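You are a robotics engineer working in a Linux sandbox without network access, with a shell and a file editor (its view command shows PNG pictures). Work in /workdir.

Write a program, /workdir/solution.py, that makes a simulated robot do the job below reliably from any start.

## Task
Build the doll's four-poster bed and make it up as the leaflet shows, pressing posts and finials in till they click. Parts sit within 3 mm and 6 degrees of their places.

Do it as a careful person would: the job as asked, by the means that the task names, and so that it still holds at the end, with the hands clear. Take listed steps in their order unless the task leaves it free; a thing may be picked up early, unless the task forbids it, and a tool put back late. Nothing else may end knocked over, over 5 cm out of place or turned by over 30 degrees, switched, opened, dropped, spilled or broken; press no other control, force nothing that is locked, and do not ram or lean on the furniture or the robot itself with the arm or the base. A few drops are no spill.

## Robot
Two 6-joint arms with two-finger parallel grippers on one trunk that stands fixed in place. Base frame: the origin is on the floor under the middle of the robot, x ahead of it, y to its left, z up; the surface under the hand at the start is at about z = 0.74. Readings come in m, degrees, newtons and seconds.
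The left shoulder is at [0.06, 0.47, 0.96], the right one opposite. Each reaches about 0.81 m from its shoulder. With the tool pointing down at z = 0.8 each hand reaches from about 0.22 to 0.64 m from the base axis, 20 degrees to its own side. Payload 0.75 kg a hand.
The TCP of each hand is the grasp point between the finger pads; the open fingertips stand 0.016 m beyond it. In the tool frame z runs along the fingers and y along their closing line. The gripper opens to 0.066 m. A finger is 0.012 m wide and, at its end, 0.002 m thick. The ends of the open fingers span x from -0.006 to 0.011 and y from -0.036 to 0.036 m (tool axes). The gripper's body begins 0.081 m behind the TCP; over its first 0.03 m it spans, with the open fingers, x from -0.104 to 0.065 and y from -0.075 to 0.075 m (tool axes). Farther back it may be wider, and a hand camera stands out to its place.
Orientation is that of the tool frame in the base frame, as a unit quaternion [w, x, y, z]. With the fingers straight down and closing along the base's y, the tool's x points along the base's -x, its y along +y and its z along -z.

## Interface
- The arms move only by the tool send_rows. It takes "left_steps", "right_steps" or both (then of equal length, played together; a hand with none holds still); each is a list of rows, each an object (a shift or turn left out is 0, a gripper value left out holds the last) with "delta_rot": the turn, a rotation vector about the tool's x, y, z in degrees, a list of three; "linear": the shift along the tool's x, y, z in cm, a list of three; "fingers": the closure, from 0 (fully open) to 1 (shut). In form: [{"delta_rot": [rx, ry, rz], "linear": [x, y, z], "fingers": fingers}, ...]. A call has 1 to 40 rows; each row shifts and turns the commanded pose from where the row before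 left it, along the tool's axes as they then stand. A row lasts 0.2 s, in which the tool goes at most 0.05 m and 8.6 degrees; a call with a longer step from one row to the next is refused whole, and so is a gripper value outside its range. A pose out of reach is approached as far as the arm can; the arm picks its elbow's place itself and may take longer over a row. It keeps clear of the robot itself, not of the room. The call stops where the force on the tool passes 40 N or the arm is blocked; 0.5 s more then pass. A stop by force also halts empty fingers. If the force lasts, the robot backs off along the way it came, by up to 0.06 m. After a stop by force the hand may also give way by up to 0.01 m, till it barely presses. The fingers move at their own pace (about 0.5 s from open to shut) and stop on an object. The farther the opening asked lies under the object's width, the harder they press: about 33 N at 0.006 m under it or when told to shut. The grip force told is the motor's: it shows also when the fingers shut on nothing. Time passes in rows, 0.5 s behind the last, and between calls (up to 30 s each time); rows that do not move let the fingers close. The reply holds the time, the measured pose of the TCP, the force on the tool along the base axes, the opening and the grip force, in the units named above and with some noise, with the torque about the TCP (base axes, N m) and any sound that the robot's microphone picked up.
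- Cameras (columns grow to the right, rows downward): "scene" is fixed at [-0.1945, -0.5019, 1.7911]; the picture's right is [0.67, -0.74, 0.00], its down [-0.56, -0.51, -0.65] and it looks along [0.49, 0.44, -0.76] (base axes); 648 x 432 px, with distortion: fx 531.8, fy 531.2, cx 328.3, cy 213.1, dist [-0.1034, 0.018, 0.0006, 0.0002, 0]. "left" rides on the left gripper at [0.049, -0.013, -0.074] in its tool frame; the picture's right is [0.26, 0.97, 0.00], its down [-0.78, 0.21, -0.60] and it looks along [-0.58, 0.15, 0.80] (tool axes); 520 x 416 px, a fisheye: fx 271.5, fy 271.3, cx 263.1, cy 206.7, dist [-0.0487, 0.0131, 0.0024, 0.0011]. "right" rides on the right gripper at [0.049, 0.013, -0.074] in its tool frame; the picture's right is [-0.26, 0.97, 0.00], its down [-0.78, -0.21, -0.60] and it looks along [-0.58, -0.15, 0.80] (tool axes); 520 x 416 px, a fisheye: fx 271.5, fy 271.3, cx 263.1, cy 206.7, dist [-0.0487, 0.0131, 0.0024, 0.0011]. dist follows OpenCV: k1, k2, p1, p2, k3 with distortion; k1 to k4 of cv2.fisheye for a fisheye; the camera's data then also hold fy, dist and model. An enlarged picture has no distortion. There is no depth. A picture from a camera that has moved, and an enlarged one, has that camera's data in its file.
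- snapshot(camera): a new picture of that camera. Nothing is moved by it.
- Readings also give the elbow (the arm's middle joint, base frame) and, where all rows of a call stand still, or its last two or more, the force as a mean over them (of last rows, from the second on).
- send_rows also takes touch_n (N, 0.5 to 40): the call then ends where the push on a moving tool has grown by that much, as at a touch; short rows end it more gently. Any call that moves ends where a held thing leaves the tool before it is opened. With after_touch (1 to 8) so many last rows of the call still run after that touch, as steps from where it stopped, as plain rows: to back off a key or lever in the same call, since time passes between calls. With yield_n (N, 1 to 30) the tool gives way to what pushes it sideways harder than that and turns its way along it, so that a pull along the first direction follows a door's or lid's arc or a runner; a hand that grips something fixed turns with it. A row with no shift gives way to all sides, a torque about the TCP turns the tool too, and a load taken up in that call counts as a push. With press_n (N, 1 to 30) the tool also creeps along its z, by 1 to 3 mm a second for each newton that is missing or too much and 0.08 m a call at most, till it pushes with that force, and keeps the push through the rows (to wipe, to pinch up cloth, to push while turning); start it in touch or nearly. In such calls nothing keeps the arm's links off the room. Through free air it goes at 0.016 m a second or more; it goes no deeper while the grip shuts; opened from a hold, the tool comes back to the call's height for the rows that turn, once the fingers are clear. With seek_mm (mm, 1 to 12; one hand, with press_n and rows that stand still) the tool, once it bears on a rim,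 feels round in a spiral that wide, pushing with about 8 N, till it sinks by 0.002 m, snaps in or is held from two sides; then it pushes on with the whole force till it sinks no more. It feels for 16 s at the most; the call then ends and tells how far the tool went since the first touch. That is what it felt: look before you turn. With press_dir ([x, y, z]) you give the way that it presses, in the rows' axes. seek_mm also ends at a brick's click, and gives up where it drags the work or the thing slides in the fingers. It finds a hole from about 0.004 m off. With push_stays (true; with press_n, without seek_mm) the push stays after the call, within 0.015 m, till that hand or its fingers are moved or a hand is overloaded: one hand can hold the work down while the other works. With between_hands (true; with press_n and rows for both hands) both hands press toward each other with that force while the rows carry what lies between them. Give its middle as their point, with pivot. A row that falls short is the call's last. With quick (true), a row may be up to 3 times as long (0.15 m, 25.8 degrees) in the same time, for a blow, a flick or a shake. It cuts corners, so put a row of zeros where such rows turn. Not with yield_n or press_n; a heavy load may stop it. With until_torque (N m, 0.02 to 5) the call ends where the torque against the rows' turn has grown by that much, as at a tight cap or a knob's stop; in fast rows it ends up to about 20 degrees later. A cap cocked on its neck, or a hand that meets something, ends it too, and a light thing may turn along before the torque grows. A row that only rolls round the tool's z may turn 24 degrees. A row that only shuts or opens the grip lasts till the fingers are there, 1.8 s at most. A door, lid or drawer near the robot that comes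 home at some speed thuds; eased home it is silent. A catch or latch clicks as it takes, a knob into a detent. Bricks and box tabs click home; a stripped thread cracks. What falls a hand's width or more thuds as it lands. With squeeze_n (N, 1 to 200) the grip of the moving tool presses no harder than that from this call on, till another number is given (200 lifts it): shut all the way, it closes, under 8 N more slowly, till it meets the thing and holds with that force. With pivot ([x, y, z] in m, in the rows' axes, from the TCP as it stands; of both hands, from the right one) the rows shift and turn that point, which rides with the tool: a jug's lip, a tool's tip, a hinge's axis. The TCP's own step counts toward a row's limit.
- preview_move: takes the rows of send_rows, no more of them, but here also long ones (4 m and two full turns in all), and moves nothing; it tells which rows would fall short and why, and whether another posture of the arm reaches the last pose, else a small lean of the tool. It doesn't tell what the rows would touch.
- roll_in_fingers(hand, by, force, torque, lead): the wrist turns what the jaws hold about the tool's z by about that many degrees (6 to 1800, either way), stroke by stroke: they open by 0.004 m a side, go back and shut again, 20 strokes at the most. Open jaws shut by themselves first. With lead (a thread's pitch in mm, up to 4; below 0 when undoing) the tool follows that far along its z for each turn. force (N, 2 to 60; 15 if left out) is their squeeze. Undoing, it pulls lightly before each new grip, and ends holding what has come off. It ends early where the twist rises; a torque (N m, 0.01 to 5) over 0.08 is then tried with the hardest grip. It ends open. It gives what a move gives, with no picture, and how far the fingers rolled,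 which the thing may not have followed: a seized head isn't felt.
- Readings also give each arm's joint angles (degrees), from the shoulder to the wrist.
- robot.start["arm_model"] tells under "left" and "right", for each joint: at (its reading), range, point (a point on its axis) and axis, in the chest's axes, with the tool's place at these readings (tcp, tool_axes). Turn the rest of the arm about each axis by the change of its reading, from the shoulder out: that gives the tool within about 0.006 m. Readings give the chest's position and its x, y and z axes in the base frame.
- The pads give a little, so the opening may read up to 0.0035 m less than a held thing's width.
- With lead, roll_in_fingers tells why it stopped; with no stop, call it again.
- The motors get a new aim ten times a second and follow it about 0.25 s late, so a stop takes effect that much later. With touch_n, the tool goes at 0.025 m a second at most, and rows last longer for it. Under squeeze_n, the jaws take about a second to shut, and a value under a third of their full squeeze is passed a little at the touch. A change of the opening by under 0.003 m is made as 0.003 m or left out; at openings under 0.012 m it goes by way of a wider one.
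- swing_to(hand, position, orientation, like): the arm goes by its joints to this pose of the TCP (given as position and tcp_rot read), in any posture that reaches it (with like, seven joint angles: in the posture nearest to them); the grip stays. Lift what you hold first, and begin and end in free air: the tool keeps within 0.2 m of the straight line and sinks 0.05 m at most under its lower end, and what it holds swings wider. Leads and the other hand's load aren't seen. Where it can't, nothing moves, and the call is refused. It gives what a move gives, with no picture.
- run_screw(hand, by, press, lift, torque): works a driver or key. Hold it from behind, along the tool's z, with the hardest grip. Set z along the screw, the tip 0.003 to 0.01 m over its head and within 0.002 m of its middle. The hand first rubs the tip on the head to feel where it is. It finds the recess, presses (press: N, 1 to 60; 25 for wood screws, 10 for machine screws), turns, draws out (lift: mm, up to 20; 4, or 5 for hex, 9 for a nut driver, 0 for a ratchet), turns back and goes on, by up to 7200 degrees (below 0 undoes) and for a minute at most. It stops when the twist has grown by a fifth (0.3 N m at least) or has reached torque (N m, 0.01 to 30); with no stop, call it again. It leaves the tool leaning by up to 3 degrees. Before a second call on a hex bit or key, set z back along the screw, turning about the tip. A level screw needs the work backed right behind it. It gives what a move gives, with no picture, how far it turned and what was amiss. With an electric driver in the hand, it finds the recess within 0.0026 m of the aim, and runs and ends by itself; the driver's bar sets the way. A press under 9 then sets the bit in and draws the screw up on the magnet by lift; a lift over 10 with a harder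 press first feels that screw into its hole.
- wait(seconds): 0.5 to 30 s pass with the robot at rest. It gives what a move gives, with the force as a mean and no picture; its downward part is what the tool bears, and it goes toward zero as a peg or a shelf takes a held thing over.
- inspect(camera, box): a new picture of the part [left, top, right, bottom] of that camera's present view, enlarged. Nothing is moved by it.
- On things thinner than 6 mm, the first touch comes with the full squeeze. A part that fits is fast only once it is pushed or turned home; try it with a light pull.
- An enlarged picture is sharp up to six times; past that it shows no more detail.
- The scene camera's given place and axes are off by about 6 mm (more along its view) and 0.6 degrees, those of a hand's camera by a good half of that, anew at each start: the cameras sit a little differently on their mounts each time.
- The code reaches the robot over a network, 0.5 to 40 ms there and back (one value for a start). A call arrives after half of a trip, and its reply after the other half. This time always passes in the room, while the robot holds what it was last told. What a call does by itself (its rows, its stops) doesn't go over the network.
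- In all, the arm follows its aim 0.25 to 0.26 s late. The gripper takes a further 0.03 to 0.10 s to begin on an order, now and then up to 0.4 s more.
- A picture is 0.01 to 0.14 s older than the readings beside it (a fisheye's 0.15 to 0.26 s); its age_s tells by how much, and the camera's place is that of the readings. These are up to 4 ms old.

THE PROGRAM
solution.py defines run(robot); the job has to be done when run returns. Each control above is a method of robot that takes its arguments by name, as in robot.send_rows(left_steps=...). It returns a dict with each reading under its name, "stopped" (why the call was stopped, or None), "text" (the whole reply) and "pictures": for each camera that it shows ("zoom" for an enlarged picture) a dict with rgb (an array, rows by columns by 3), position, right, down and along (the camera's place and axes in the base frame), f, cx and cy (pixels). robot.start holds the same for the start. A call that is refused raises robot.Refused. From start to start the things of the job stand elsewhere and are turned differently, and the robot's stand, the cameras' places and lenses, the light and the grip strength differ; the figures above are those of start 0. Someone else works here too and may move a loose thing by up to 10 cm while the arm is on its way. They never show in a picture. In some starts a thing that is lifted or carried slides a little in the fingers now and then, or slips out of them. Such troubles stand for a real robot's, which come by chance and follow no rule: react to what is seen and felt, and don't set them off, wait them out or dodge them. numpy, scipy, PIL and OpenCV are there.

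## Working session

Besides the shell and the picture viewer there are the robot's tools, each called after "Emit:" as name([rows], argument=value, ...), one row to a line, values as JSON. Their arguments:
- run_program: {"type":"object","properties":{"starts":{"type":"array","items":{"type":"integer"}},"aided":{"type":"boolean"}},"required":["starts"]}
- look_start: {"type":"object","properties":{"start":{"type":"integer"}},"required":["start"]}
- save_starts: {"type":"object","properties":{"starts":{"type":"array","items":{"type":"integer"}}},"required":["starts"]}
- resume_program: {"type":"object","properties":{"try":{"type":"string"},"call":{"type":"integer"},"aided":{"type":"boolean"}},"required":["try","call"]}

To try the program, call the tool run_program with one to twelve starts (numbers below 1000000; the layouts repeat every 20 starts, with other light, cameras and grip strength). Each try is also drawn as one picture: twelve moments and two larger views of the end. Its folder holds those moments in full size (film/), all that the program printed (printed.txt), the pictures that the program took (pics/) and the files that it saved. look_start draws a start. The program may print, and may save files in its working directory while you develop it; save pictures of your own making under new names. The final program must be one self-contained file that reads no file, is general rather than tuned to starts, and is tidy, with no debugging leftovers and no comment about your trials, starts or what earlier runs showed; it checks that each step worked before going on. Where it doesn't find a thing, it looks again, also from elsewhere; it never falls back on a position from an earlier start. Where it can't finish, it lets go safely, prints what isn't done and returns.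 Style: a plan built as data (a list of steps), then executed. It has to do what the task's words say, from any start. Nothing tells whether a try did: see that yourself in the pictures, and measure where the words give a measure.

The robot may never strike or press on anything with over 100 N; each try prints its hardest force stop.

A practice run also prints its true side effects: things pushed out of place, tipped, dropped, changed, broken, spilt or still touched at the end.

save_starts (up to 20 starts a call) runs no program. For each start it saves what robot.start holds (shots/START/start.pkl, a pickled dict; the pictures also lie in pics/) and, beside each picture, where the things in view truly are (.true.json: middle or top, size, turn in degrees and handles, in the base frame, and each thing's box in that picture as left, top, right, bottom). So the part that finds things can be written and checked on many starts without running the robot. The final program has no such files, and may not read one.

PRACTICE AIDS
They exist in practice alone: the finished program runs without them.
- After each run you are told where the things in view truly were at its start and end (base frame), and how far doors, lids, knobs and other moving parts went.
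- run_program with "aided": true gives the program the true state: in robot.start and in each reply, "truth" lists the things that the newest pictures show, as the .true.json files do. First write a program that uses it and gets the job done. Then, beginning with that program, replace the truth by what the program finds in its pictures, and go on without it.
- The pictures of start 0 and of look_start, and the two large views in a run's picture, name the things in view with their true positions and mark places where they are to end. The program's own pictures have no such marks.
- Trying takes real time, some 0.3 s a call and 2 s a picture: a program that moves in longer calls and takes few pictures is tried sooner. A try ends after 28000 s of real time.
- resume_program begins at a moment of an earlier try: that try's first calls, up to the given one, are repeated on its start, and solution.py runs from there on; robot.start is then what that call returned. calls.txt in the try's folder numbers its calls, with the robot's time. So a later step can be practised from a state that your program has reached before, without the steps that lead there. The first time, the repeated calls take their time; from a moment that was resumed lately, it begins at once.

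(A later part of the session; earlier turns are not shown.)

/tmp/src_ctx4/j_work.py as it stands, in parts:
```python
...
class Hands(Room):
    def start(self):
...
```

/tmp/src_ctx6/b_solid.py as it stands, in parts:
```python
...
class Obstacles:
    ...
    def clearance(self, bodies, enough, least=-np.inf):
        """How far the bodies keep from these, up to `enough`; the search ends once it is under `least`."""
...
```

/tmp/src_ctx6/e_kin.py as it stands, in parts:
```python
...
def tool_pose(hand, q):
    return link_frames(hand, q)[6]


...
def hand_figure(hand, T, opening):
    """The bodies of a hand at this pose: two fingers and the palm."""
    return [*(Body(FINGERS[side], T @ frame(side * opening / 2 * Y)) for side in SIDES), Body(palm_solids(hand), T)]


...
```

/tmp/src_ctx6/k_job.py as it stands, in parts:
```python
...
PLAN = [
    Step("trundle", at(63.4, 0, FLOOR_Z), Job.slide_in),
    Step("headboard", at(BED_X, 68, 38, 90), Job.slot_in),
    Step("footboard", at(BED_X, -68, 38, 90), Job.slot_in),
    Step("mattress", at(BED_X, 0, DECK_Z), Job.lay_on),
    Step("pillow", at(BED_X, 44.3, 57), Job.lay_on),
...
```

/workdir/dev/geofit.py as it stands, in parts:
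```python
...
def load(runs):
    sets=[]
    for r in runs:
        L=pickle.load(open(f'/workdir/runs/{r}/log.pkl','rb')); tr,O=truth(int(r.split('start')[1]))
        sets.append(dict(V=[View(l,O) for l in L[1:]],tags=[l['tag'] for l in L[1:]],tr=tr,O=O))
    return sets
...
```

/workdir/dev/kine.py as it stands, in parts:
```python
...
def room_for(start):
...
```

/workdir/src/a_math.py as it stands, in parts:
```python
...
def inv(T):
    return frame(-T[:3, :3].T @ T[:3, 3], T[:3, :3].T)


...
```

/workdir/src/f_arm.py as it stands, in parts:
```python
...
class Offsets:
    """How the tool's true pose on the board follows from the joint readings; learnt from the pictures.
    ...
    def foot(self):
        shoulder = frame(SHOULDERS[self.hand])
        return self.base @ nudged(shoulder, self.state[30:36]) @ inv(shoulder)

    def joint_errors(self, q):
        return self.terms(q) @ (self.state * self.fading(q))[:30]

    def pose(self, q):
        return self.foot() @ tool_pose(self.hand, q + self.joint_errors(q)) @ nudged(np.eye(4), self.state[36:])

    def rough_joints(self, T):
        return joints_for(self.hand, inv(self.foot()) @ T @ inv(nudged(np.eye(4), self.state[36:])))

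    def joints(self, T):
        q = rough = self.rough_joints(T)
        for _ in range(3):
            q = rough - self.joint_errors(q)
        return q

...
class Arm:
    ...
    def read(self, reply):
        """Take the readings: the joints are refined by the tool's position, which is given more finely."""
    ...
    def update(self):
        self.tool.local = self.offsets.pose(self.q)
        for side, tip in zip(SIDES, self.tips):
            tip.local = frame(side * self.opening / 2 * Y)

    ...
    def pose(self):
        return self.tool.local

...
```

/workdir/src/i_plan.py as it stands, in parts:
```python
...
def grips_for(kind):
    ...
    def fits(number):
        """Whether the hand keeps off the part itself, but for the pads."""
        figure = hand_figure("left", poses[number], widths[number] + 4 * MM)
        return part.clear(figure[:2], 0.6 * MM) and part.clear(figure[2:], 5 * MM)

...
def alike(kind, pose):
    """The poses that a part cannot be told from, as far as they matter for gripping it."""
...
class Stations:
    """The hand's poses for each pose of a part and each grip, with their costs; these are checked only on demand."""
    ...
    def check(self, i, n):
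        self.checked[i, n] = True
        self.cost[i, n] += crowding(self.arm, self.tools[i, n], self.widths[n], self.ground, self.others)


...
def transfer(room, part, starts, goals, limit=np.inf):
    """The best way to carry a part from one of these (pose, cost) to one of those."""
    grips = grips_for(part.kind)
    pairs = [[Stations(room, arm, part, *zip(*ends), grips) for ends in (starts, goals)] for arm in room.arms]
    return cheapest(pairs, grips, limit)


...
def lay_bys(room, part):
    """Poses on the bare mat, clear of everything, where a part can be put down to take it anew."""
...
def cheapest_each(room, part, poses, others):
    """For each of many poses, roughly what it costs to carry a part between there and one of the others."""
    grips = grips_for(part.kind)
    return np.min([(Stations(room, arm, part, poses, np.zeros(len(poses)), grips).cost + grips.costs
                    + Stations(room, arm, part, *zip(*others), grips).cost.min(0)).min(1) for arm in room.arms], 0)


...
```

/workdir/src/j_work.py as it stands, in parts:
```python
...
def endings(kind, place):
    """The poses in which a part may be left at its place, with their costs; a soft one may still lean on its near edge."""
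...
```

```bash
cd /workdir; export OMP_NUM_THREADS=1 OPENBLAS_NUM_THREADS=1; (python3 dev/kine.py 0 2 3 4 5 6 7 8 9 10 11 12 14 15 16 17 18 19 > /tmp/kine.txt 2>&1 &) ; cat > /tmp/t.py <<'E'
__name__='x'
exec(open('/workdir/dev/kine.py').read())
print=builtins.print
R=room_for(13)
for k in (0,):
    p=[p for p in R.parts if p.kind==PLAN[k].kind][0]; p.local=PLAN[k].place
for k in (1,):
  p=[p for p in R.parts if p.kind==PLAN[k].kind][0]; g=grips_for(p.kind)
  for arm in R.arms:
    S=Stations(R,arm,p,*zip(*endings(p.kind,PLAN[k].place)),g)
    q=arm.offsets.rough_joints(S.tools)
    for i,n in np.argwhere(~np.isnan(q).any(-1)):
        c=S.cost[i,n]; 
        if np.isfinite(c): S.check(i,n)
        print(arm.hand,i,n,S.tools[i,n][:3,2].round(2),S.tools[i,n][2,0].round(2),S.tools[i,n][:3,3].round(3),np.degrees(q[i,n]).round(0),round(c,1),round(S.cost[i,n],1),g.fits(n))
E
python3 /tmp/t.py
```

```text
left 0 44 [ 0.97 -0.   -0.26] 0.97 [0.049 0.068 0.082] [-54.  77.  29.  84.  52.  80.] inf inf True
left 0 45 [ 0.97 -0.   -0.26] -0.97 [0.05  0.068 0.088] [-54.  77.  29.  83.  52. -99.] inf inf True
left 0 46 [ 0.87 -0.   -0.5 ] 0.87 [0.049 0.068 0.085] [-53.  80.  13.  56.  56. 107.] inf inf True
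left 1 41 [ 0.87 -0.   -0.5 ] 0.87 [0.049 0.068 0.085] [-53.  80.  13.  56.  56. 107.] inf inf True
left 1 42 [ 0.97 -0.   -0.26] -0.97 [0.05  0.068 0.088] [-54.  77.  29.  83.  52. -99.] inf inf True
left 1 43 [ 0.97 -0.   -0.26] 0.97 [0.049 0.068 0.082] [-54.  77.  29.  84.  52.  80.] inf inf True
right 0 0 [ 0.97 -0.   -0.26] 0.97 [0.063 0.068 0.085] [ 52.  72.  39. -88.  49. -74.] inf inf True
right 0 1 [ 0.97 -0.   -0.26] -0.97 [0.065 0.068 0.091] [ 52.  72.  39. -88.  49. 105.] inf inf True
right 0 2 [ 0.87 -0.   -0.5 ] 0.87 [0.064 0.068 0.088] [ 50.  71.  32. -61.  49. -99.] inf inf True
right 0 3 [ 0.87 -0.   -0.5 ] -0.87 [0.067 0.068 0.093] [ 50.  71.  30. -60.  50.  79.] inf inf True
right 0 22 [ 0.97 -0.   -0.26] 0.97 [0.077 0.068 0.082] [ 51.  76.  32. -85.  49. -79.] inf inf True
right 0 23 [ 0.97 -0.   -0.26] -0.97 [0.078 0.068 0.088] [ 51.  76.  31. -85.  49. 100.] inf inf True
right 0 24 [ 0.87 -0.   -0.5 ] 0.87 [0.077 0.068 0.085] [  49.   78.   18.  -56.   52. -107.] inf inf True
right 0 44 [ 0.97 -0.   -0.26] 0.97 [0.049 0.068 0.082] [ 53.  70.  45. -91.  50. -70.] inf inf True
right 0 45 [ 0.97 -0.   -0.26] -0.97 [0.05  0.068 0.088] [ 53.  69.  45. -90.  50. 109.] inf inf True
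right 0 46 [ 0.87 -0.   -0.5 ] 0.87 [0.049 0.068 0.085] [ 51.  67.  40. -65.  48. -93.] inf inf True
right 0 47 [ 0.87 -0.   -0.5 ] -0.87 [0.052 0.068 0.091] [ 51.  67.  39. -64.  49.  85.] inf inf True
right 1 18 [ 0.87 -0.   -0.5 ] -0.87 [0.067 0.068 0.093] [ 50.  71.  30. -60.  50.  79.] inf inf True
right 1 19 [ 0.87 -0.   -0.5 ] 0.87 [0.064 0.068 0.088] [ 50.  71.  32. -61.  49. -99.] inf inf True
right 1 20 [ 0.97 -0.   -0.26] -0.97 [0.065 0.068 0.091] [ 52.  72.  39. -88.  49. 105.] inf inf True
right 1 21 [ 0.97 -0.   -0.26] 0.97 [0.063 0.068 0.085] [ 52.  72.  39. -88.  49. -74.] inf inf True
right 1 40 [ 0.87 -0.   -0.5 ] -0.87 [0.052 0.068 0.091] [ 51.  67.  39. -64.  49.  85.] inf inf True
right 1 41 [ 0.87 -0.   -0.5 ] 0.87 [0.049 0.068 0.085] [ 51.  67.  40. -65.  48. -93.] inf inf True
right 1 42 [ 0.97 -0.   -0.26] -0.97 [0.05  0.068 0.088] [ 53.  69.  45. -90.  50. 109.] inf inf True
right 1 43 [ 0.97 -0.   -0.26] 0.97 [0.049 0.068 0.082] [ 53.  70.  45. -91.  50. -70.] inf inf True
right 1 63 [ 0.87 -0.   -0.5 ] 0.87 [0.077 0.068 0.085] [  49.   78.   18.  -56.   52. -107.] inf inf True
right 1 64 [ 0.97 -0.   -0.26] -0.97 [0.078 0.068 0.088] [ 51.  76.  31. -85.  49. 100.] inf inf True
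right 1 65 [ 0.97 -0.   -0.26] 0.97 [0.077 0.068 0.082] [ 51.  76.  32. -85.  49. -79.] inf inf True
```

```bash
cd /workdir; python3 - <<'E'
import pickle
s=pickle.load(open('shots/13/start.pkl','rb'))
for j in s['arm_model']['right']['joints'] if isinstance(s['arm_model']['right'],dict) and 'joints' in s['arm_model']['right'] else [s['arm_model']['right']]: print(j)
import json,glob
for k in range(20):
    T={}
    for c in ['scene','left','right']:
        for t in json.load(open(f'/workdir/shots/{k}/pics/000_{c}.true.json'))['things']: T[t['name']]=t
    print(k,T['grey project board']['centre'],T.get('bed frame',{}).get('centre'),end='; ')
E
```

```text
{'at': [-51.25, -15.96, 0.0, 117.02, -0.04, 80.11, -51.16], 'range': [[-175.0, 175.0], [-104.0, 70.0], [0.0, 0.0], [2.0, 178.0], [-175.0, 175.0], [-105.0, 126.0], [-175.0, 175.0]], 'point': [[0.06, -0.47, -0.0481], [0.06, -0.47, 0.0], [0.06, -0.47, 0.0], [0.0442, -0.4503, 0.3048], [0.1671, -0.6034, 0.2665], [0.2285, -0.6799, 0.2473], [0.2271, -0.6783, 0.1426]], 'axis': [[0.0, 0.0, 1.0], [0.7798, 0.626, 0.0], [0.0, 0.0, 0.0], [0.7798, 0.626, 0.0], [0.6144, -0.7654, -0.1918], [0.7798, 0.6261, -0.0007], [-0.0133, 0.0155, -0.9998]], 'slides': [False, False, False, False, False, False, False], 'tcp': [0.2259, -0.6768, 0.0476], 'tool_axes': [[-0.9999, 0.0021, 0.0126], [0.0023, 0.9999, 0.0155], [-0.0125, 0.0155, -0.9998]]}
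0 [0.5, 0.07, 0.751] None; 1 [0.45, 0.02, 0.751] None; 2 [0.45, -0.03, 0.751] None; 3 [0.45, 0.02, 0.751] None; 4 [0.5, 0.02, 0.751] None; 5 [0.5, -0.03, 0.751] None; 6 [0.5, 0.02, 0.751] None; 7 [0.45, -0.08, 0.751] None; 8 [0.5, 0.02, 0.751] None; 9 [0.45, 0.02, 0.751] None; 10 [0.5, -0.03, 0.751] None; 11 [0.5, 0.07, 0.751] None; 12 [0.45, 0.02, 0.751] [0.504, 0.02, 0.774]; 13 [0.55, -0.08, 0.751] None; 14 [0.5, 0.07, 0.751] None; 15 [0.45, -0.03, 0.751] None; 16 [0.45, 0.02, 0.751] [0.504, 0.02, 0.774]; 17 [0.45, 0.02, 0.751] None; 18 [0.55, -0.03, 0.751] None; 19 [0.5, -0.03, 0.751] None; 
```

```bash
cd /workdir; export OMP_NUM_THREADS=1 OPENBLAS_NUM_THREADS=1; cat > /tmp/t.py <<'E'
__name__='x'
exec(open('/workdir/dev/kine.py').read())
print=builtins.print
q=np.radians([51,67,40,-65,48,-93]); T=tool_pose('right',q)
for f in sorted(glob.glob('/workdir/runs/*/state_survey.pkl'))+['/workdir/runs/028_start41/state_13_finial.pkl']:
    D=pickle.load(open(f,'rb')); o=Offsets('right'); o.__dict__.update(D['arms'][1]['o']); 
    print(f[14:26],np.degrees(o.joints(o.base@T)-q).round(1), np.degrees(o.joint_errors(q)).round(1), (o.state[30:33]*1e3).round(0), (inv(o.foot())[:3,3]*1e3).round(0))
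R=room_for(13)
for k in range(5):
    p=[p for p in R.parts if p.kind==PLAN[k].kind][0]; p.local=PLAN[k].place
for k in (5,):
  p=[p for p in R.parts if p.kind==PLAN[k].kind][0]; g=grips_for(p.kind)
  for arm in R.arms:
    S=Stations(R,arm,p,*zip(*endings(p.kind,PLAN[k].place)[:6]),g)
    q=arm.offsets.rough_joints(S.tools)
    for i,n in np.argwhere(np.isfinite(S.cost)):
        c=S.cost[i,n]; 
        if np.isfinite(c): S.check(i,n)
        F=hand_figure(arm.hand,S.tools[i,n],.066)
        print(arm.hand,i,n,S.tools[i,n][:3,2].round(2),S.tools[i,n][2,0].round(2),S.tools[i,n][:3,3].round(3),np.degrees(q[i,n]).round(0),round(c,1),round(S.cost[i,n],1),g.fits(n),[round(1e3*S.others.clearance([b],.02),1) for b in F])
E
python3 /tmp/t.py; cat /tmp/kine.txt
```

```text
022_start41/ [ 0.4 -4.   8.3 -2.9 -1.4  2.3] [ 1.5  0.3 -0.7 -0.5  2.   3.7] [25. -5. -1.] [434.  29. 750.]
022_start42/ [nan nan nan nan nan nan] [ 0.4 -0.4  0.2  4.3 -0.1 -1.5] [ 20. -42.  -1.] [436. -16. 750.]
023_start41/ [ 0.2 -3.9  8.1 -2.8 -1.5  2.1] [ 1.5  0.3 -0.7 -0.6  2.   3.6] [23. -4. -1.] [434.  29. 750.]
023_start44/ [-1.  -4.4  9.2 -2.7 -4.8  6.4] [-0.9  0.2 -0.4 -1.4  1.4 -1.5] [-8. 25.  1.] [510.   8. 749.]
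028_start41/ [ 0.2 -4.3  8.5 -2.6 -1.9  2.3] [ 1.7  0.5 -0.4 -0.6  2.1  3.8] [26. -5. -0.] [431.  30. 749.]
right 2 20 [ 0.09  0.77 -0.64] -0.76 [ 0.072 -0.027  0.079] [ 21.  64.  42.  53.  59. -96.] 3.2 3.6 True [np.float64(7.7), np.float64(4.5), 20.0]
right 2 40 [ 0.11  0.64 -0.76] -0.64 [ 0.072 -0.036  0.08 ] [ 23.  62.  40.  40.  60. -85.] 2.8 3.2 True [np.float64(8.3), np.float64(4.5), 20.0]
right 2 41 [ 0.11  0.64 -0.76] 0.64 [ 0.073 -0.041  0.076] [22. 62. 41. 40. 59. 93.] 2.3 inf True [np.float64(4.5), np.float64(8.3), np.float64(-5.4)]
right 2 42 [ 0.09  0.77 -0.64] -0.76 [ 0.072 -0.039  0.079] [ 20.  62.  45.  54.  58. -98.] 3.0 3.3 True [np.float64(7.8), np.float64(4.5), 20.0]
right 2 43 [ 0.09  0.77 -0.64] 0.76 [ 0.073 -0.043  0.074] [20. 63. 46. 54. 58. 81.] 2.4 inf True [np.float64(4.5), np.float64(8.2), np.float64(-6.6)]
right 2 82 [ 0.12  0.5  -0.86] -0.5 [ 0.072 -0.045  0.081] [ 25.  63.  35.  27.  64. -76.] 2.9 3.4 True [np.float64(8.2), np.float64(4.2), 20.0]
right 2 83 [ 0.12  0.5  -0.86] 0.5 [ 0.073 -0.051  0.077] [ 24.  62.  37.  27.  63. 103.] 2.4 2.9 True [np.float64(4.5), np.float64(8.2), np.float64(7.1)]
right 2 84 [ 0.11  0.64 -0.76] -0.64 [ 0.072 -0.048  0.08 ] [ 22.  61.  43.  41.  59. -88.] 2.5 2.9 True [np.float64(11.7), np.float64(4.5), 20.0]
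right 2 85 [ 0.11  0.64 -0.76] 0.64 [ 0.073 -0.053  0.076] [21. 61. 44. 41. 59. 91.] 2.1 inf True [np.float64(4.5), np.float64(10.4), np.float64(-2.9)]
right 2 86 [ 0.09  0.77 -0.64] -0.76 [ 0.072 -0.051  0.079] [  19.   61.   48.   55.   59. -100.] 2.8 3.1 True [np.float64(10.1), np.float64(4.5), np.float64(11.4)]
right 2 87 [ 0.09  0.77 -0.64] 0.76 [ 0.073 -0.055  0.074] [18. 62. 48. 55. 59. 79.] 2.2 inf True [np.float64(4.5), np.float64(8.2), np.float64(-5.1)]
right 3 16 [ 0.18  0.5  -0.85] -0.49 [ 0.07  -0.021  0.082] [ 27.  62.  37.  25.  59. -75.] 3.1 3.5 True [np.float64(10.6), np.float64(4.1), 20.0]
right 3 17 [ 0.18  0.5  -0.85] 0.49 [ 0.071 -0.027  0.079] [ 27.  62.  38.  26.  58. 104.] 2.6 inf True [np.float64(4.3), np.float64(10.6), np.float64(-1.0)]
right 3 18 [ 0.16  0.64 -0.75] -0.63 [ 0.071 -0.024  0.082] [ 24.  60.  45.  40.  54. -88.] 2.8 3.2 True [np.float64(10.6), np.float64(4.3), 20.0]
right 3 19 [ 0.16  0.64 -0.75] 0.63 [ 0.071 -0.029  0.078] [24. 60. 46. 41. 54. 91.] 2.4 inf True [np.float64(4.3), np.float64(10.9), np.float64(-4.5)]
right 3 20 [ 0.13  0.77 -0.63] -0.75 [ 0.071 -0.027  0.081] [  22.   61.   49.   55.   54. -102.] 3.1 3.4 True [np.float64(10.3), np.float64(4.4), 20.0]
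right 3 21 [ 0.13  0.77 -0.63] 0.75 [ 0.072 -0.031  0.076] [21. 61. 49. 56. 54. 77.] 2.6 inf True [np.float64(4.4), np.float64(11.4), np.float64(-8.0)]
right 3 38 [ 0.18  0.5  -0.85] -0.49 [ 0.07  -0.033  0.082] [ 26.  60.  41.  26.  58. -77.] 2.6 3.1 True [np.float64(10.6), np.float64(4.1), 20.0]
right 3 39 [ 0.18  0.5  -0.85] 0.49 [ 0.071 -0.039  0.079] [ 26.  60.  42.  26.  57. 102.] 2.3 inf True [np.float64(4.3), np.float64(10.6), np.float64(2.4)]
right 3 40 [ 0.16  0.64 -0.75] -0.63 [ 0.071 -0.036  0.082] [ 23.  59.  48.  41.  54. -90.] 2.6 3.0 True [np.float64(10.5), np.float64(4.3), 20.0]
right 3 41 [ 0.16  0.64 -0.75] 0.63 [ 0.071 -0.041  0.078] [23. 59. 48. 42. 53. 88.] 2.2 inf True [np.float64(4.3), np.float64(11.0), np.float64(-3.2)]
right 3 42 [ 0.13  0.77 -0.63] -0.75 [ 0.071 -0.039  0.081] [  20.   60.   51.   56.   54. -104.] 2.9 3.3 True [np.float64(10.2), np.float64(4.3), 20.0]
right 3 43 [ 0.13  0.77 -0.63] 0.75 [ 0.072 -0.043  0.076] [20. 60. 51. 56. 54. 75.] 2.4 inf True [np.float64(4.3), np.float64(13.5), np.float64(-4.0)]
right 3 62 [ 0.16  0.64 -0.75] -0.63 [ 0.071 -0.012  0.082] [ 25.  62.  41.  39.  55. -86.] 3.1 3.4 True [np.float64(10.7), np.float64(4.3), 20.0]
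right 3 63 [ 0.16  0.64 -0.75] 0.63 [ 0.071 -0.017  0.078] [25. 62. 42. 40. 54. 93.] 2.7 inf True [np.float64(4.3), np.float64(10.9), np.float64(-5.0)]
right 3 64 [ 0.13  0.77 -0.63] -0.75 [ 0.071 -0.015  0.081] [  23.   62.   46.   54.   54. -100.] 3.3 3.6 True [np.float64(10.3), np.float64(4.4), 20.0]
right 3 65 [ 0.13  0.77 -0.63] 0.75 [ 0.072 -0.019  0.076] [22. 62. 46. 55. 54. 79.] 2.8 inf True [np.float64(4.4), np.float64(11.4), np.float64(-10.7)]
right 3 80 [ 0.2   0.34 -0.92] -0.33 [ 0.07  -0.042  0.082] [ 28.  62.  34.  13.  65. -68.] 3.1 3.5 True [np.float64(10.8), np.float64(4.3), 20.0]
right 3 81 [ 0.2   0.34 -0.92] 0.33 [ 0.071 -0.048  0.08 ] [ 28.  61.  36.  14.  63. 111.] 2.7 3.1 True [np.float64(4.3), np.float64(15.0), 20.0]
right 3 82 [ 0.18  0.5  -0.85] -0.49 [ 0.07  -0.045  0.082] [ 25.  58.  44.  27.  56. -79.] 2.4 2.9 True [np.float64(14.8), np.float64(4.2), 20.0]
right 3 83 [ 0.18  0.5  -0.85] 0.49 [ 0.071 -0.051  0.079] [ 25.  58.  46.  27.  56. 100.] 2.1 2.5 True [np.float64(4.3), np.float64(13.8), np.float64(9.6)]
right 3 84 [ 0.16  0.64 -0.75] -0.63 [ 0.071 -0.048  0.082] [ 22.  57.  50.  42.  53. -93.] 2.5 2.9 True [np.float64(13.6), np.float64(4.3), 20.0]
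right 3 85 [ 0.16  0.64 -0.75] 0.63 [ 0.071 -0.053  0.078] [22. 57. 51. 42. 53. 86.] 2.0 inf True [np.float64(4.3), np.float64(12.5), np.float64(-2.7)]
right 3 86 [ 0.13  0.77 -0.63] -0.75 [ 0.071 -0.051  0.081] [  19.   58.   53.   57.   54. -106.] 2.8 3.1 True [np.float64(12.5), np.float64(4.3), np.float64(12.7)]
right 3 87 [ 0.13  0.77 -0.63] 0.75 [ 0.072 -0.055  0.076] [19. 59. 53. 57. 54. 73.] 2.3 inf True [np.float64(4.3), np.float64(10.7), np.float64(-5.2)]
right 3 106 [ 0.16  0.64 -0.75] -0.63 [0.071 0.    0.082] [ 26.  64.  37.  38.  56. -83.] 3.5 3.9 True [np.float64(10.8), np.float64(4.3), 20.0]
right 3 107 [ 0.16  0.64 -0.75] 0.63 [ 0.071 -0.005  0.078] [26. 64. 38. 38. 55. 95.] 3.0 inf True [np.float64(4.3), np.float64(10.8), np.float64(-4.0)]
right 3 108 [ 0.13  0.77 -0.63] -0.75 [ 0.071 -0.003  0.081] [ 24.  64.  43.  53.  54. -97.] 3.6 3.9 True [np.float64(10.4), np.float64(4.4), 20.0]
right 3 109 [ 0.13  0.77 -0.63] 0.75 [ 0.072 -0.007  0.076] [23. 64. 43. 54. 54. 82.] 3.1 inf True [np.float64(4.4), np.float64(11.4), np.float64(-9.6)]
right 4 14 [ 0.26  0.34 -0.9 ] -0.33 [ 0.069 -0.018  0.084] [ 31.  62.  34.  11.  60. -65.] 3.4 3.8 True [np.float64(14.0), np.float64(4.2), 20.0]
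right 4 15 [ 0.26  0.34 -0.9 ] 0.33 [ 0.069 -0.024  0.081] [ 30.  61.  37.  11.  59. 114.] 3.0 3.4 True [np.float64(4.2), np.float64(14.1), 20.0]
right 4 16 [ 0.24  0.5  -0.83] -0.48 [ 0.069 -0.021  0.084] [ 28.  58.  45.  25.  51. -78.] 2.7 3.2 True [np.float64(13.6), np.float64(4.1), 20.0]
right 4 17 [ 0.24  0.5  -0.83] 0.48 [ 0.07  -0.027  0.081] [ 27.  58.  47.  26.  51. 101.] 2.4 inf True [np.float64(4.2), np.float64(13.6), np.float64(1.9)]
right 4 18 [ 0.21  0.64 -0.74] -0.62 [ 0.069 -0.024  0.083] [ 25.  57.  51.  42.  48. -93.] 2.8 3.2 True [np.float64(13.4), np.float64(4.1), 20.0]
right 4 19 [ 0.21  0.64 -0.74] 0.62 [ 0.07  -0.029  0.079] [24. 57. 52. 42. 48. 86.] 2.4 inf True [np.float64(4.1), np.float64(13.7), np.float64(-3.9)]
right 4 20 [ 0.18  0.77 -0.62] -0.74 [ 0.069 -0.027  0.083] [  22.   58.   54.   58.   50. -108.] 3.1 3.4 True [np.float64(13.4), np.float64(4.2), 20.0]
right 4 21 [ 0.18  0.77 -0.62] 0.74 [ 0.071 -0.031  0.078] [21. 59. 54. 58. 50. 71.] 2.6 inf True [np.float64(4.2), np.float64(18.5), np.float64(-7.0)]
right 4 36 [ 0.26  0.34 -0.9 ] -0.33 [ 0.069 -0.03   0.084] [ 30.  60.  40.  11.  58. -67.] 2.8 3.2 True [np.float64(13.9), np.float64(4.2), 20.0]
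right 4 37 [ 0.26  0.34 -0.9 ] 0.33 [ 0.069 -0.036  0.081] [ 29.  59.  42.  12.  57. 112.] 2.5 3.0 True [np.float64(4.2), np.float64(14.1), np.float64(16.8)]
right 4 38 [ 0.24  0.5  -0.83] -0.48 [ 0.069 -0.033  0.084] [ 27.  56.  49.  26.  50. -80.] 2.6 3.0 True [np.float64(13.5), np.float64(4.1), 20.0]
right 4 39 [ 0.24  0.5  -0.83] 0.48 [ 0.07  -0.039  0.081] [26. 56. 50. 27. 50. 99.] 2.3 2.7 True [np.float64(4.2), np.float64(13.7), np.float64(5.4)]
right 4 40 [ 0.21  0.64 -0.74] -0.62 [ 0.069 -0.036  0.083] [ 24.  56.  54.  43.  48. -95.] 2.7 3.0 True [np.float64(13.3), np.float64(4.1), 20.0]
right 4 41 [ 0.21  0.64 -0.74] 0.62 [ 0.07  -0.041  0.079] [23. 56. 54. 43. 48. 83.] 2.3 inf True [np.float64(4.1), np.float64(18.5), np.float64(-0.7)]
right 4 42 [ 0.18  0.77 -0.62] -0.74 [ 0.069 -0.039  0.083] [  21.   57.   56.   59.   50. -110.] 3.0 3.3 True [np.float64(18.2), np.float64(4.2), 20.0]
right 4 43 [ 0.18  0.77 -0.62] 0.74 [ 0.071 -0.043  0.078] [20. 58. 56. 59. 50. 69.] 2.5 inf True [np.float64(4.2), np.float64(15.5), np.float64(-2.4)]
right 4 60 [ 0.24  0.5  -0.83] -0.48 [ 0.069 -0.009  0.084] [ 29.  60.  42.  24.  53. -76.] 3.0 3.4 True [np.float64(13.6), np.float64(4.1), 20.0]
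right 4 61 [ 0.24  0.5  -0.83] 0.48 [ 0.07  -0.015  0.081] [ 28.  59.  43.  25.  52. 103.] 2.7 3.1 True [np.float64(4.1), np.float64(13.6), np.float64(5.4)]
right 4 62 [ 0.21  0.64 -0.74] -0.62 [ 0.069 -0.012  0.083] [ 26.  58.  48.  41.  48. -91.] 3.0 3.3 True [np.float64(13.4), np.float64(4.1), 20.0]
right 4 63 [ 0.21  0.64 -0.74] 0.62 [ 0.07  -0.017  0.079] [25. 58. 49. 41. 48. 88.] 2.6 inf True [np.float64(4.1), np.float64(13.6), np.float64(-3.5)]
right 4 64 [ 0.18  0.77 -0.62] -0.74 [ 0.069 -0.015  0.083] [  23.   59.   51.   57.   49. -106.] 3.3 3.6 True [np.float64(13.4), np.float64(4.2), 20.0]
right 4 65 [ 0.18  0.77 -0.62] 0.74 [ 0.071 -0.019  0.078] [23. 60. 52. 57. 49. 73.] 2.8 inf True [np.float64(4.2), np.float64(14.0), np.float64(-10.0)]
right 4 79 [ 0.27  0.17 -0.95] 0.17 [ 0.069 -0.046  0.082] [ 31.  62.  33.   0.  66. 120.] 3.4 3.8 True [np.float64(4.1), np.float64(16.9), 20.0]
right 4 80 [ 0.26  0.34 -0.9 ] -0.33 [ 0.069 -0.042  0.084] [ 29.  57.  44.  12.  56. -69.] 2.5 2.9 True [np.float64(17.4), np.float64(4.2), 20.0]
right 4 81 [ 0.26  0.34 -0.9 ] 0.33 [ 0.069 -0.048  0.081] [ 28.  57.  46.  13.  55. 110.] 2.3 2.7 True [np.float64(4.2), np.float64(16.2), 20.0]
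right 4 82 [ 0.24  0.5  -0.83] -0.48 [ 0.069 -0.045  0.084] [ 26.  55.  52.  27.  49. -82.] 2.4 2.9 True [np.float64(16.6), np.float64(4.1), 20.0]
right 4 83 [ 0.24  0.5  -0.83] 0.48 [ 0.07  -0.051  0.081] [25. 55. 53. 28. 49. 97.] 2.1 2.5 True [np.float64(4.3), np.float64(15.4), np.float64(11.3)]
right 4 84 [ 0.21  0.64 -0.74] -0.62 [ 0.069 -0.048  0.083] [ 23.  54.  56.  44.  48. -98.] 2.6 2.9 True [np.float64(15.8), np.float64(4.1), 20.0]
right 4 85 [ 0.21  0.64 -0.74] 0.62 [ 0.07  -0.053  0.079] [22. 55. 57. 45. 48. 81.] 2.2 inf True [np.float64(4.1), np.float64(14.6), np.float64(-0.7)]
right 4 86 [ 0.18  0.77 -0.62] -0.74 [ 0.069 -0.051  0.083] [  20.   56.   58.   60.   50. -112.] 2.9 3.2 True [np.float64(14.3), np.float64(4.1), np.float64(16.3)]
right 4 87 [ 0.18  0.77 -0.62] 0.74 [ 0.071 -0.055  0.078] [19. 57. 58. 60. 50. 67.] 2.4 inf True [np.float64(4.1), np.float64(12.8), np.float64(-5.2)]
right 4 104 [ 0.24  0.5  -0.83] -0.48 [0.069 0.003 0.084] [ 30.  62.  37.  23.  54. -73.] 3.4 3.8 True [np.float64(13.5), np.float64(4.1), 20.0]
right 4 105 [ 0.24  0.5  -0.83] 0.48 [ 0.07  -0.003  0.081] [ 29.  62.  39.  23.  53. 105.] 3.0 3.4 True [np.float64(4.1), np.float64(13.5), np.float64(10.4)]
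right 4 106 [ 0.21  0.64 -0.74] -0.62 [0.069 0.    0.083] [ 27.  60.  45.  39.  49. -88.] 3.2 3.5 True [np.float64(13.5), np.float64(4.1), 20.0]
right 4 107 [ 0.21  0.64 -0.74] 0.62 [ 0.07  -0.005  0.079] [26. 60. 46. 40. 49. 90.] 2.8 inf True [np.float64(4.1), np.float64(13.5), np.float64(-1.9)]
right 4 108 [ 0.18  0.77 -0.62] -0.74 [ 0.069 -0.003  0.083] [  24.   61.   49.   56.   49. -104.] 3.5 3.8 True [np.float64(13.5), np.float64(4.2), 20.0]
right 4 109 [ 0.18  0.77 -0.62] 0.74 [ 0.071 -0.007  0.078] [24. 61. 49. 56. 49. 75.] 3.0 inf True [np.float64(4.2), np.float64(13.9), np.float64(-8.7)]
right 5 13 [ 0.34  0.17 -0.93] 0.16 [ 0.068 -0.022  0.083] [ 34.  63.  32.  -3.  63. 123.] 4.0 4.3 True [np.float64(4.0), 20.0, 20.0]
right 5 14 [ 0.32  0.34 -0.88] -0.32 [ 0.067 -0.018  0.085] [ 32.  58.  44.   9.  52. -66.] 2.9 3.3 True [20.0, np.float64(4.0), 20.0]
right 5 15 [ 0.32  0.34 -0.88] 0.32 [ 0.068 -0.024  0.083] [ 31.  57.  46.   9.  51. 113.] 2.7 3.1 True [np.float64(4.0), 20.0, 20.0]
right 5 16 [ 0.3   0.5  -0.81] -0.47 [ 0.067 -0.021  0.085] [ 28.  55.  52.  25.  44. -81.] 2.8 3.2 True [20.0, np.float64(4.0), 20.0]
right 5 17 [ 0.3   0.5  -0.81] 0.47 [ 0.068 -0.027  0.082] [28. 54. 53. 26. 44. 98.] 2.5 3.2 True [np.float64(4.1), 20.0, np.float64(4.6)]
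right 5 18 [ 0.26  0.64 -0.72] -0.6 [ 0.067 -0.024  0.085] [ 25.  54.  57.  44.  42. -99.] 2.9 3.3 True [20.0, np.float64(3.9), 20.0]
right 5 19 [ 0.26  0.64 -0.72] 0.6 [ 0.068 -0.029  0.081] [25. 55. 57. 45. 42. 80.] 2.5 inf True [np.float64(3.9), 20.0, np.float64(-1.6)]
right 5 20 [ 0.22  0.77 -0.6 ] -0.72 [ 0.067 -0.027  0.084] [  22.   56.   59.   61.   46. -115.] 3.3 3.6 True [20.0, np.float64(4.0), 20.0]
right 5 21 [ 0.22  0.77 -0.6 ] 0.72 [ 0.069 -0.031  0.079] [22. 57. 58. 62. 46. 64.] 2.8 inf True [np.float64(4.0), 20.0, np.float64(-6.0)]
right 5 34 [ 0.34  0.17 -0.93] -0.16 [ 0.067 -0.027  0.085] [ 34.  61.  35.  -3.  61. -57.] 3.4 3.8 True [20.0, np.float64(4.0), 20.0]
right 5 35 [ 0.34  0.17 -0.93] 0.16 [ 0.068 -0.034  0.083] [ 33.  60.  38.  -3.  60. 122.] 3.1 3.5 True [np.float64(4.0), 20.0, 20.0]
right 5 36 [ 0.32  0.34 -0.88] -0.32 [ 0.067 -0.03   0.085] [ 31.  56.  48.  10.  50. -67.] 2.7 3.1 True [20.0, np.float64(4.0), 20.0]
right 5 37 [ 0.32  0.34 -0.88] 0.32 [ 0.068 -0.036  0.083] [ 30.  55.  50.  10.  49. 112.] 2.5 2.9 True [np.float64(4.0), 20.0, 20.0]
right 5 38 [ 0.3   0.5  -0.81] -0.47 [ 0.067 -0.033  0.085] [ 27.  53.  55.  27.  43. -83.] 2.7 3.1 True [20.0, np.float64(4.0), 20.0]
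right 5 39 [ 0.3   0.5  -0.81] 0.47 [ 0.068 -0.039  0.082] [27. 53. 56. 27. 43. 96.] 2.4 2.8 True [np.float64(4.1), 20.0, np.float64(8.1)]
right 5 40 [ 0.26  0.64 -0.72] -0.6 [ 0.067 -0.036  0.085] [  24.   53.   59.   45.   42. -101.] 2.9 3.2 True [20.0, np.float64(4.0), 20.0]
right 5 41 [ 0.26  0.64 -0.72] 0.6 [ 0.068 -0.041  0.081] [24. 53. 60. 46. 42. 78.] 2.5 inf True [np.float64(4.0), 20.0, np.float64(2.1)]
right 5 42 [ 0.22  0.77 -0.6 ] -0.72 [ 0.067 -0.039  0.084] [  21.   55.   61.   62.   46. -117.] 3.2 3.5 True [20.0, np.float64(4.0), 20.0]
right 5 43 [ 0.22  0.77 -0.6 ] 0.72 [ 0.069 -0.043  0.079] [21. 56. 61. 62. 46. 63.] 2.7 inf True [np.float64(4.0), np.float64(17.4), np.float64(-0.5)]
right 5 58 [ 0.32  0.34 -0.88] -0.32 [ 0.067 -0.006  0.085] [ 33.  60.  40.   8.  54. -64.] 3.2 3.6 True [20.0, np.float64(4.0), 20.0]
right 5 59 [ 0.32  0.34 -0.88] 0.32 [ 0.068 -0.012  0.083] [ 32.  59.  42.   9.  52. 115.] 3.0 3.4 True [np.float64(4.0), 20.0, 20.0]
right 5 60 [ 0.3   0.5  -0.81] -0.47 [ 0.067 -0.009  0.085] [ 29.  56.  49.  24.  45. -78.] 2.9 3.3 True [20.0, np.float64(4.1), 20.0]
right 5 61 [ 0.3   0.5  -0.81] 0.47 [ 0.068 -0.015  0.082] [ 29.  56.  50.  25.  45. 100.] 2.7 3.0 True [np.float64(4.1), 20.0, np.float64(8.1)]
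right 5 62 [ 0.26  0.64 -0.72] -0.6 [ 0.067 -0.012  0.085] [ 26.  56.  54.  43.  43. -96.] 3.1 3.4 True [20.0, np.float64(4.0), 20.0]
right 5 63 [ 0.26  0.64 -0.72] 0.6 [ 0.068 -0.017  0.081] [26. 56. 55. 43. 43. 83.] 2.7 inf True [np.float64(4.0), 20.0, np.float64(-1.6)]
right 5 64 [ 0.22  0.77 -0.6 ] -0.72 [ 0.067 -0.015  0.084] [  23.   57.   56.   60.   45. -113.] 3.4 3.7 True [20.0, np.float64(4.0), 20.0]
right 5 65 [ 0.22  0.77 -0.6 ] 0.72 [ 0.069 -0.019  0.079] [23. 58. 56. 61. 45. 67.] 2.9 inf True [np.float64(4.0), 20.0, np.float64(-9.1)]
right 5 78 [ 0.34  0.17 -0.93] -0.16 [ 0.067 -0.039  0.085] [ 33.  58.  41.  -2.  59. -58.] 2.9 3.2 True [np.float64(19.3), np.float64(4.0), 20.0]
right 5 79 [ 0.34  0.17 -0.93] 0.16 [ 0.068 -0.046  0.083] [ 32.  57.  43.  -2.  57. 121.] 2.8 3.1 True [np.float64(4.0), np.float64(18.4), 20.0]
right 5 80 [ 0.32  0.34 -0.88] -0.32 [ 0.067 -0.042  0.085] [ 30.  54.  51.  11.  48. -69.] 2.5 2.9 True [np.float64(18.9), np.float64(4.0), 20.0]
right 5 81 [ 0.32  0.34 -0.88] 0.32 [ 0.068 -0.048  0.083] [ 29.  53.  53.  11.  48. 110.] 2.4 2.8 True [np.float64(4.0), np.float64(18.0), 20.0]
right 5 82 [ 0.3   0.5  -0.81] -0.47 [ 0.067 -0.045  0.085] [ 26.  52.  58.  28.  43. -85.] 2.6 3.0 True [np.float64(18.4), np.float64(4.0), 20.0]
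right 5 83 [ 0.3   0.5  -0.81] 0.47 [ 0.068 -0.051  0.082] [26. 52. 59. 29. 42. 94.] 2.3 2.7 True [np.float64(4.1), np.float64(17.6), np.float64(13.9)]
right 5 84 [ 0.26  0.64 -0.72] -0.6 [ 0.067 -0.048  0.085] [  23.   52.   61.   47.   42. -103.] 2.8 3.1 True [np.float64(17.7), np.float64(4.1), 20.0]
right 5 85 [ 0.26  0.64 -0.72] 0.6 [ 0.068 -0.053  0.081] [22. 52. 62. 47. 42. 76.] 2.4 inf True [np.float64(4.1), np.float64(16.4), np.float64(0.8)]
right 5 86 [ 0.22  0.77 -0.6 ] -0.72 [ 0.067 -0.051  0.084] [  20.   54.   62.   63.   46. -118.] 3.1 3.4 True [np.float64(16.1), np.float64(4.0), 20.0]
right 5 87 [ 0.22  0.77 -0.6 ] 0.72 [ 0.069 -0.055  0.079] [19. 55. 62. 63. 47. 61.] 2.6 inf True [np.float64(4.0), np.float64(14.6), np.float64(-4.8)]
right 5 102 [ 0.32  0.34 -0.88] -0.32 [0.067 0.006 0.085] [ 34.  63.  34.   7.  56. -63.] 3.9 4.3 True [20.0, np.float64(4.0), 20.0]
right 5 103 [ 0.32  0.34 -0.88] 0.32 [ 0.068 -0.     0.083] [ 33.  61.  37.   8.  55. 117.] 3.4 3.9 True [np.float64(4.0), 20.0, 20.0]
right 5 104 [ 0.3   0.5  -0.81] -0.47 [0.067 0.003 0.085] [ 31.  58.  45.  23.  47. -76.] 3.1 3.5 True [20.0, np.float64(4.0), 20.0]
right 5 105 [ 0.3   0.5  -0.81] 0.47 [ 0.068 -0.003  0.082] [ 30.  58.  47.  23.  46. 103.] 2.9 3.2 True [np.float64(4.0), 20.0, np.float64(13.0)]
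right 5 106 [ 0.26  0.64 -0.72] -0.6 [0.067 0.    0.085] [ 27.  57.  51.  41.  43. -94.] 3.2 3.5 True [20.0, np.float64(4.0), 20.0]
right 5 107 [ 0.26  0.64 -0.72] 0.6 [ 0.068 -0.005  0.081] [27. 57. 52. 42. 43. 85.] 2.8 inf True [np.float64(4.0), 20.0, np.float64(0.7)]
right 5 108 [ 0.22  0.77 -0.6 ] -0.72 [ 0.067 -0.003  0.084] [  25.   58.   54.   59.   45. -110.] 3.5 3.8 True [20.0, np.float64(4.0), 20.0]
right 5 109 [ 0.22  0.77 -0.6 ] 0.72 [ 0.069 -0.007  0.079] [24. 59. 54. 59. 45. 69.] 3.1 inf True [np.float64(4.0), 20.0, np.float64(-7.9)]
```

```bash
cd /workdir; export OMP_NUM_THREADS=1 OPENBLAS_NUM_THREADS=1; cat > /tmp/t.py <<'E'
__name__='x'
exec(open('/workdir/dev/kine.py').read())
print=builtins.print
R=room_for(13)
print([(p.kind[:3],(p.centre*1e3).round().tolist()[:2]) for p in R.parts if p.kind not in('post',)])
for k in range(5):
    p=[p for p in R.parts if p.kind==PLAN[k].kind][0]; p.local=PLAN[k].place
p=[p for p in R.parts if p.kind=='quilt'][0]; g=grips_for(p.kind); goals=endings('quilt',PLAN[5].place)
print(np.degrees(np.arctan2(p.pose[1,0],p.pose[0,0])))
starts=[(pose,0) for pose in alike('quilt',p.pose)]
for arm in R.arms:
    S=Stations(R,arm,p,*zip(*starts),g); n=0
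    for i,k in np.argwhere(np.isfinite(S.cost)): S.check(i,k); n+=1
    print(arm.hand,n,np.isfinite(S.cost).sum(),S.cost.min())
poses,costs=map(np.array,zip(*lay_bys(R,p))); c=cheapest_each(R,p,poses,starts); print(len(poses),np.isfinite(c).sum())
print(transfer(R,p,list(zip(poses,costs+c)),goals) is None, transfer(R,p,list(zip(poses,costs)),goals) is None)
E
python3 /tmp/t.py; cat /tmp/kine.txt
```

```text
[('tru', [-89.0, 23.0]), ('hea', [-110.0, 185.0]), ('foo', [-110.0, -185.0]), ('mat', [-30.0, 205.0]), ('qui', [92.0, 373.0]), ('pil', [-33.0, 327.0]), ('can', [-10.0, -230.0]), ('fin', [28.0, 349.0]), ('fin', [37.0, 262.0]), ('fin', [-90.0, -55.0]), ('fin', [-74.0, -323.0])]
-26.0
left 0 0 inf
right 0 0 inf
102 0
True False
```

```bash
sleep 420; cat /tmp/kine.txt | cut -c1-900
```

```text
0 |tru l2.8(10>10) |hea l0.3(30>30) |foo l3.5(45>45) |mat l3.2(40>40) |pil l2.1(10>13) |qui l3.0(30>31) |pos r1.1(50>50) pl1.1 |pos r1.6(60>30) l1.6(0>90) pl0.5 |pos r0.6(50>50) pr0.6 |pos r3.7(60>60) pl0.5 |can r1.9(20>20) l0.5(30>30) |fin l1.9(30>60) pl0.8 |fin l1.8(20>70) pl0.5 |fin r3.2(16>10) r1.3(20>70) pr0.6 |fin r3.2(20>70) pl0.5 380 2485 79
2 |tru r2.2(10>10) |hea l0.5(30>30) |foo r0.3(15>15) |mat l3.7(40>40) |pil l2.8(20>25) |qui l2.7(40>41) |pos r0.6(50>50) pr0.5 |pos r0.8(50>50) pl0.6 |pos r0.5(50>50) pr0.5 |pos r0.6(50>50) pl0.5 |can r0.6(30>30) |fin l0.5(0>0) r1.2(20>70) pr0.5 |fin l2.6(12>90) pl0.5 |fin <Trouble: no grip brings the finial to its place.> <Trouble: no grip brings the finial to its place.> <Trouble: no grip brings the finial to its place.> FAIL |fin r1.4(20>70) pl0.5 339 2328 105
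3 |tru l1.5(20>20) |hea l0.3(15>15) |foo r0.5(30>30) |mat l2.5(40>40) |pil l2.0(20>20) |qui l2.4(40>40) |pos r0.6(50>50) pr0.6 |pos r1.9(60>60) pl0.6 |pos r0.6(50>50) pr0.5 |pos r0.7(50>50) pl0.5 |can r1.2(20>20) |fin l1.8(30>60) pr0.5 |fin l1.2(20>70) pl0.5 |fin r1.4(20>70) pr0.5 |fin r1.4(20>70) pl0.5 343 2269 68
4 |tru l3.3(30>30) |hea l0.5(30>30) |foo r1.2(45>45) |mat l4.3(40>41) |pil l2.9(20>25) |qui l3.3(40>41) |pos r0.7(50>50) pr0.7 |pos r1.5(60>30) l1.9(0>90) pl0.6 |pos r0.6(50>50) pr0.6 |pos r1.3(50>50) pl0.5 |can r2.1(40>40) |fin l2.1(32>60) pr0.6 |fin l2.1(10>80) pl0.5 |fin <Trouble: no grip brings the finial to its place.> <Trouble: no grip brings the finial to its place.> <Trouble: no grip brings the finial to its place.> FAIL |fin <Trouble: no grip brings the finial to its place.> <Trouble: no grip brings the finial to its place.> <Trouble: no grip brings the finial to its place.> FAIL 315 2178 139
5 |tru r2.4(30>30) |hea l1.1(45>45) |foo r0.5(30>30) |mat l0.5(20>20) r4.7(21>23) |pil l0.2(0>0) l4.0(20>28) |qui l0.4(20>20) r2.7(30>31) |pos r0.6(50>50) pr0.6 |pos r2.1(60>60) pl0.7 |pos r0.6(50>50) pr0.5 |pos r0.7(50>50) pl0.5 |can r1.3(40>40) |fin l0.5(0>0) r1.4(20>70) pr0.5 |fin l1.4(20>70) pl0.6 |fin r1.3(20>70) pr0.5 |fin r1.7(30>60) pl0.5 395 2620 101
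6 |tru l2.8(30>30) |hea l0.5(30>30) |foo r1.2(45>45) |mat l0.1(0>0) l4.3(40>41) |pil l2.9(20>25) |qui <Trouble: no grip brings the quilt to its place.> <Trouble: no grip brings the quilt to its place.> <Trouble: no grip brings the quilt to its place.> FAIL |pos r0.7(50>50) pr0.7 |pos r1.8(60>30) l1.5(10>80) pl0.6 |pos r0.6(50>50) pr0.6 |pos r1.3(50>50) pl0.5 |can r2.0(40>40) |fin l1.1(10>10) r1.5(20>70) pr0.6 |fin l1.3(20>70) pl0.5 |fin l1.3(20>70) pr0.5 |fin r3.5(20>70) pl0.5 370 2409 98
7 |tru r0.8(10>10) |hea r1.0(45>45) |foo r0.2(15>15) |mat l0.5(30>30) r2.1(21>20) |pil r3.5(20>20) |qui l0.2(10>10) r1.0(20>20) |pos r0.6(50>50) pr0.5 |pos r0.6(50>50) pr0.6 |pos r0.5(50>50) pr0.5 |pos r0.5(50>50) pr0.5 |can r0.2(20>20) |fin l0.8(10>10) r1.4(20>70) pr0.5 |fin <Trouble: no grip brings the finial to its place.> <Trouble: no grip brings the finial to its place.> <Trouble: no grip brings the finial to its place.> FAIL |fin r2.7(10>100) pr0.5 |fin r1.3(20>70) pr0.5 358 2331 115
9 |tru l1.9(20>20) |hea l0.3(15>15) |foo r0.5(30>30) |mat l2.5(40>40) |pil l1.9(10>13) |qui l1.6(40>40) |pos r0.6(50>50) pr0.6 |pos r1.9(60>60) pl0.6 |pos r0.6(50>50) pr0.5 |pos r0.7(50>50) pl0.5 |can r1.2(20>20) |fin l0.7(0>0) r1.2(20>70) pr0.5 |fin l1.7(0>90) pl0.5 |fin r1.2(20>70) pr0.5 |fin r1.6(20>70) pl0.5 354 2270 59
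8 |tru l2.9(30>30) |hea l0.5(30>30) |foo r1.2(45>45) |mat l4.3(40>41) |pil l2.9(20>25) |qui <Trouble: no grip brings the quilt to its place.> <Trouble: no grip brings the quilt to its place.> <Trouble: no grip brings the quilt to its place.> FAIL |pos r0.7(50>50) pr0.7 |pos r1.5(60>30) l1.9(0>90) pl0.6 |pos r0.6(50>50) pr0.6 |pos r1.3(50>50) pl0.5 |can r2.0(40>40) |fin l2.1(30>60) pr0.6 |fin l1.5(20>70) pl0.5 |fin r1.3(20>70) pr0.5 |fin r2.2(16>80) pl0.5 345 2312 83
11 |tru l1.8(20>20) |hea l0.3(30>30) |foo l3.5(45>45) |mat l3.3(30>30) |pil l2.1(10>13) |qui l3.0(20>25) |pos r1.1(50>50) pl1.1 |pos r1.6(60>30) l1.6(0>90) pl0.5 |pos r0.6(50>50) pr0.6 |pos r3.7(60>60) pl0.5 |can r1.0(10>10) l0.5(30>30) |fin l2.2(23>70) pl0.8 |fin l1.3(20>70) pl0.5 |fin r2.7(40>50) pr0.6 |fin r3.4(16>80) pl0.5 369 2468 72
```

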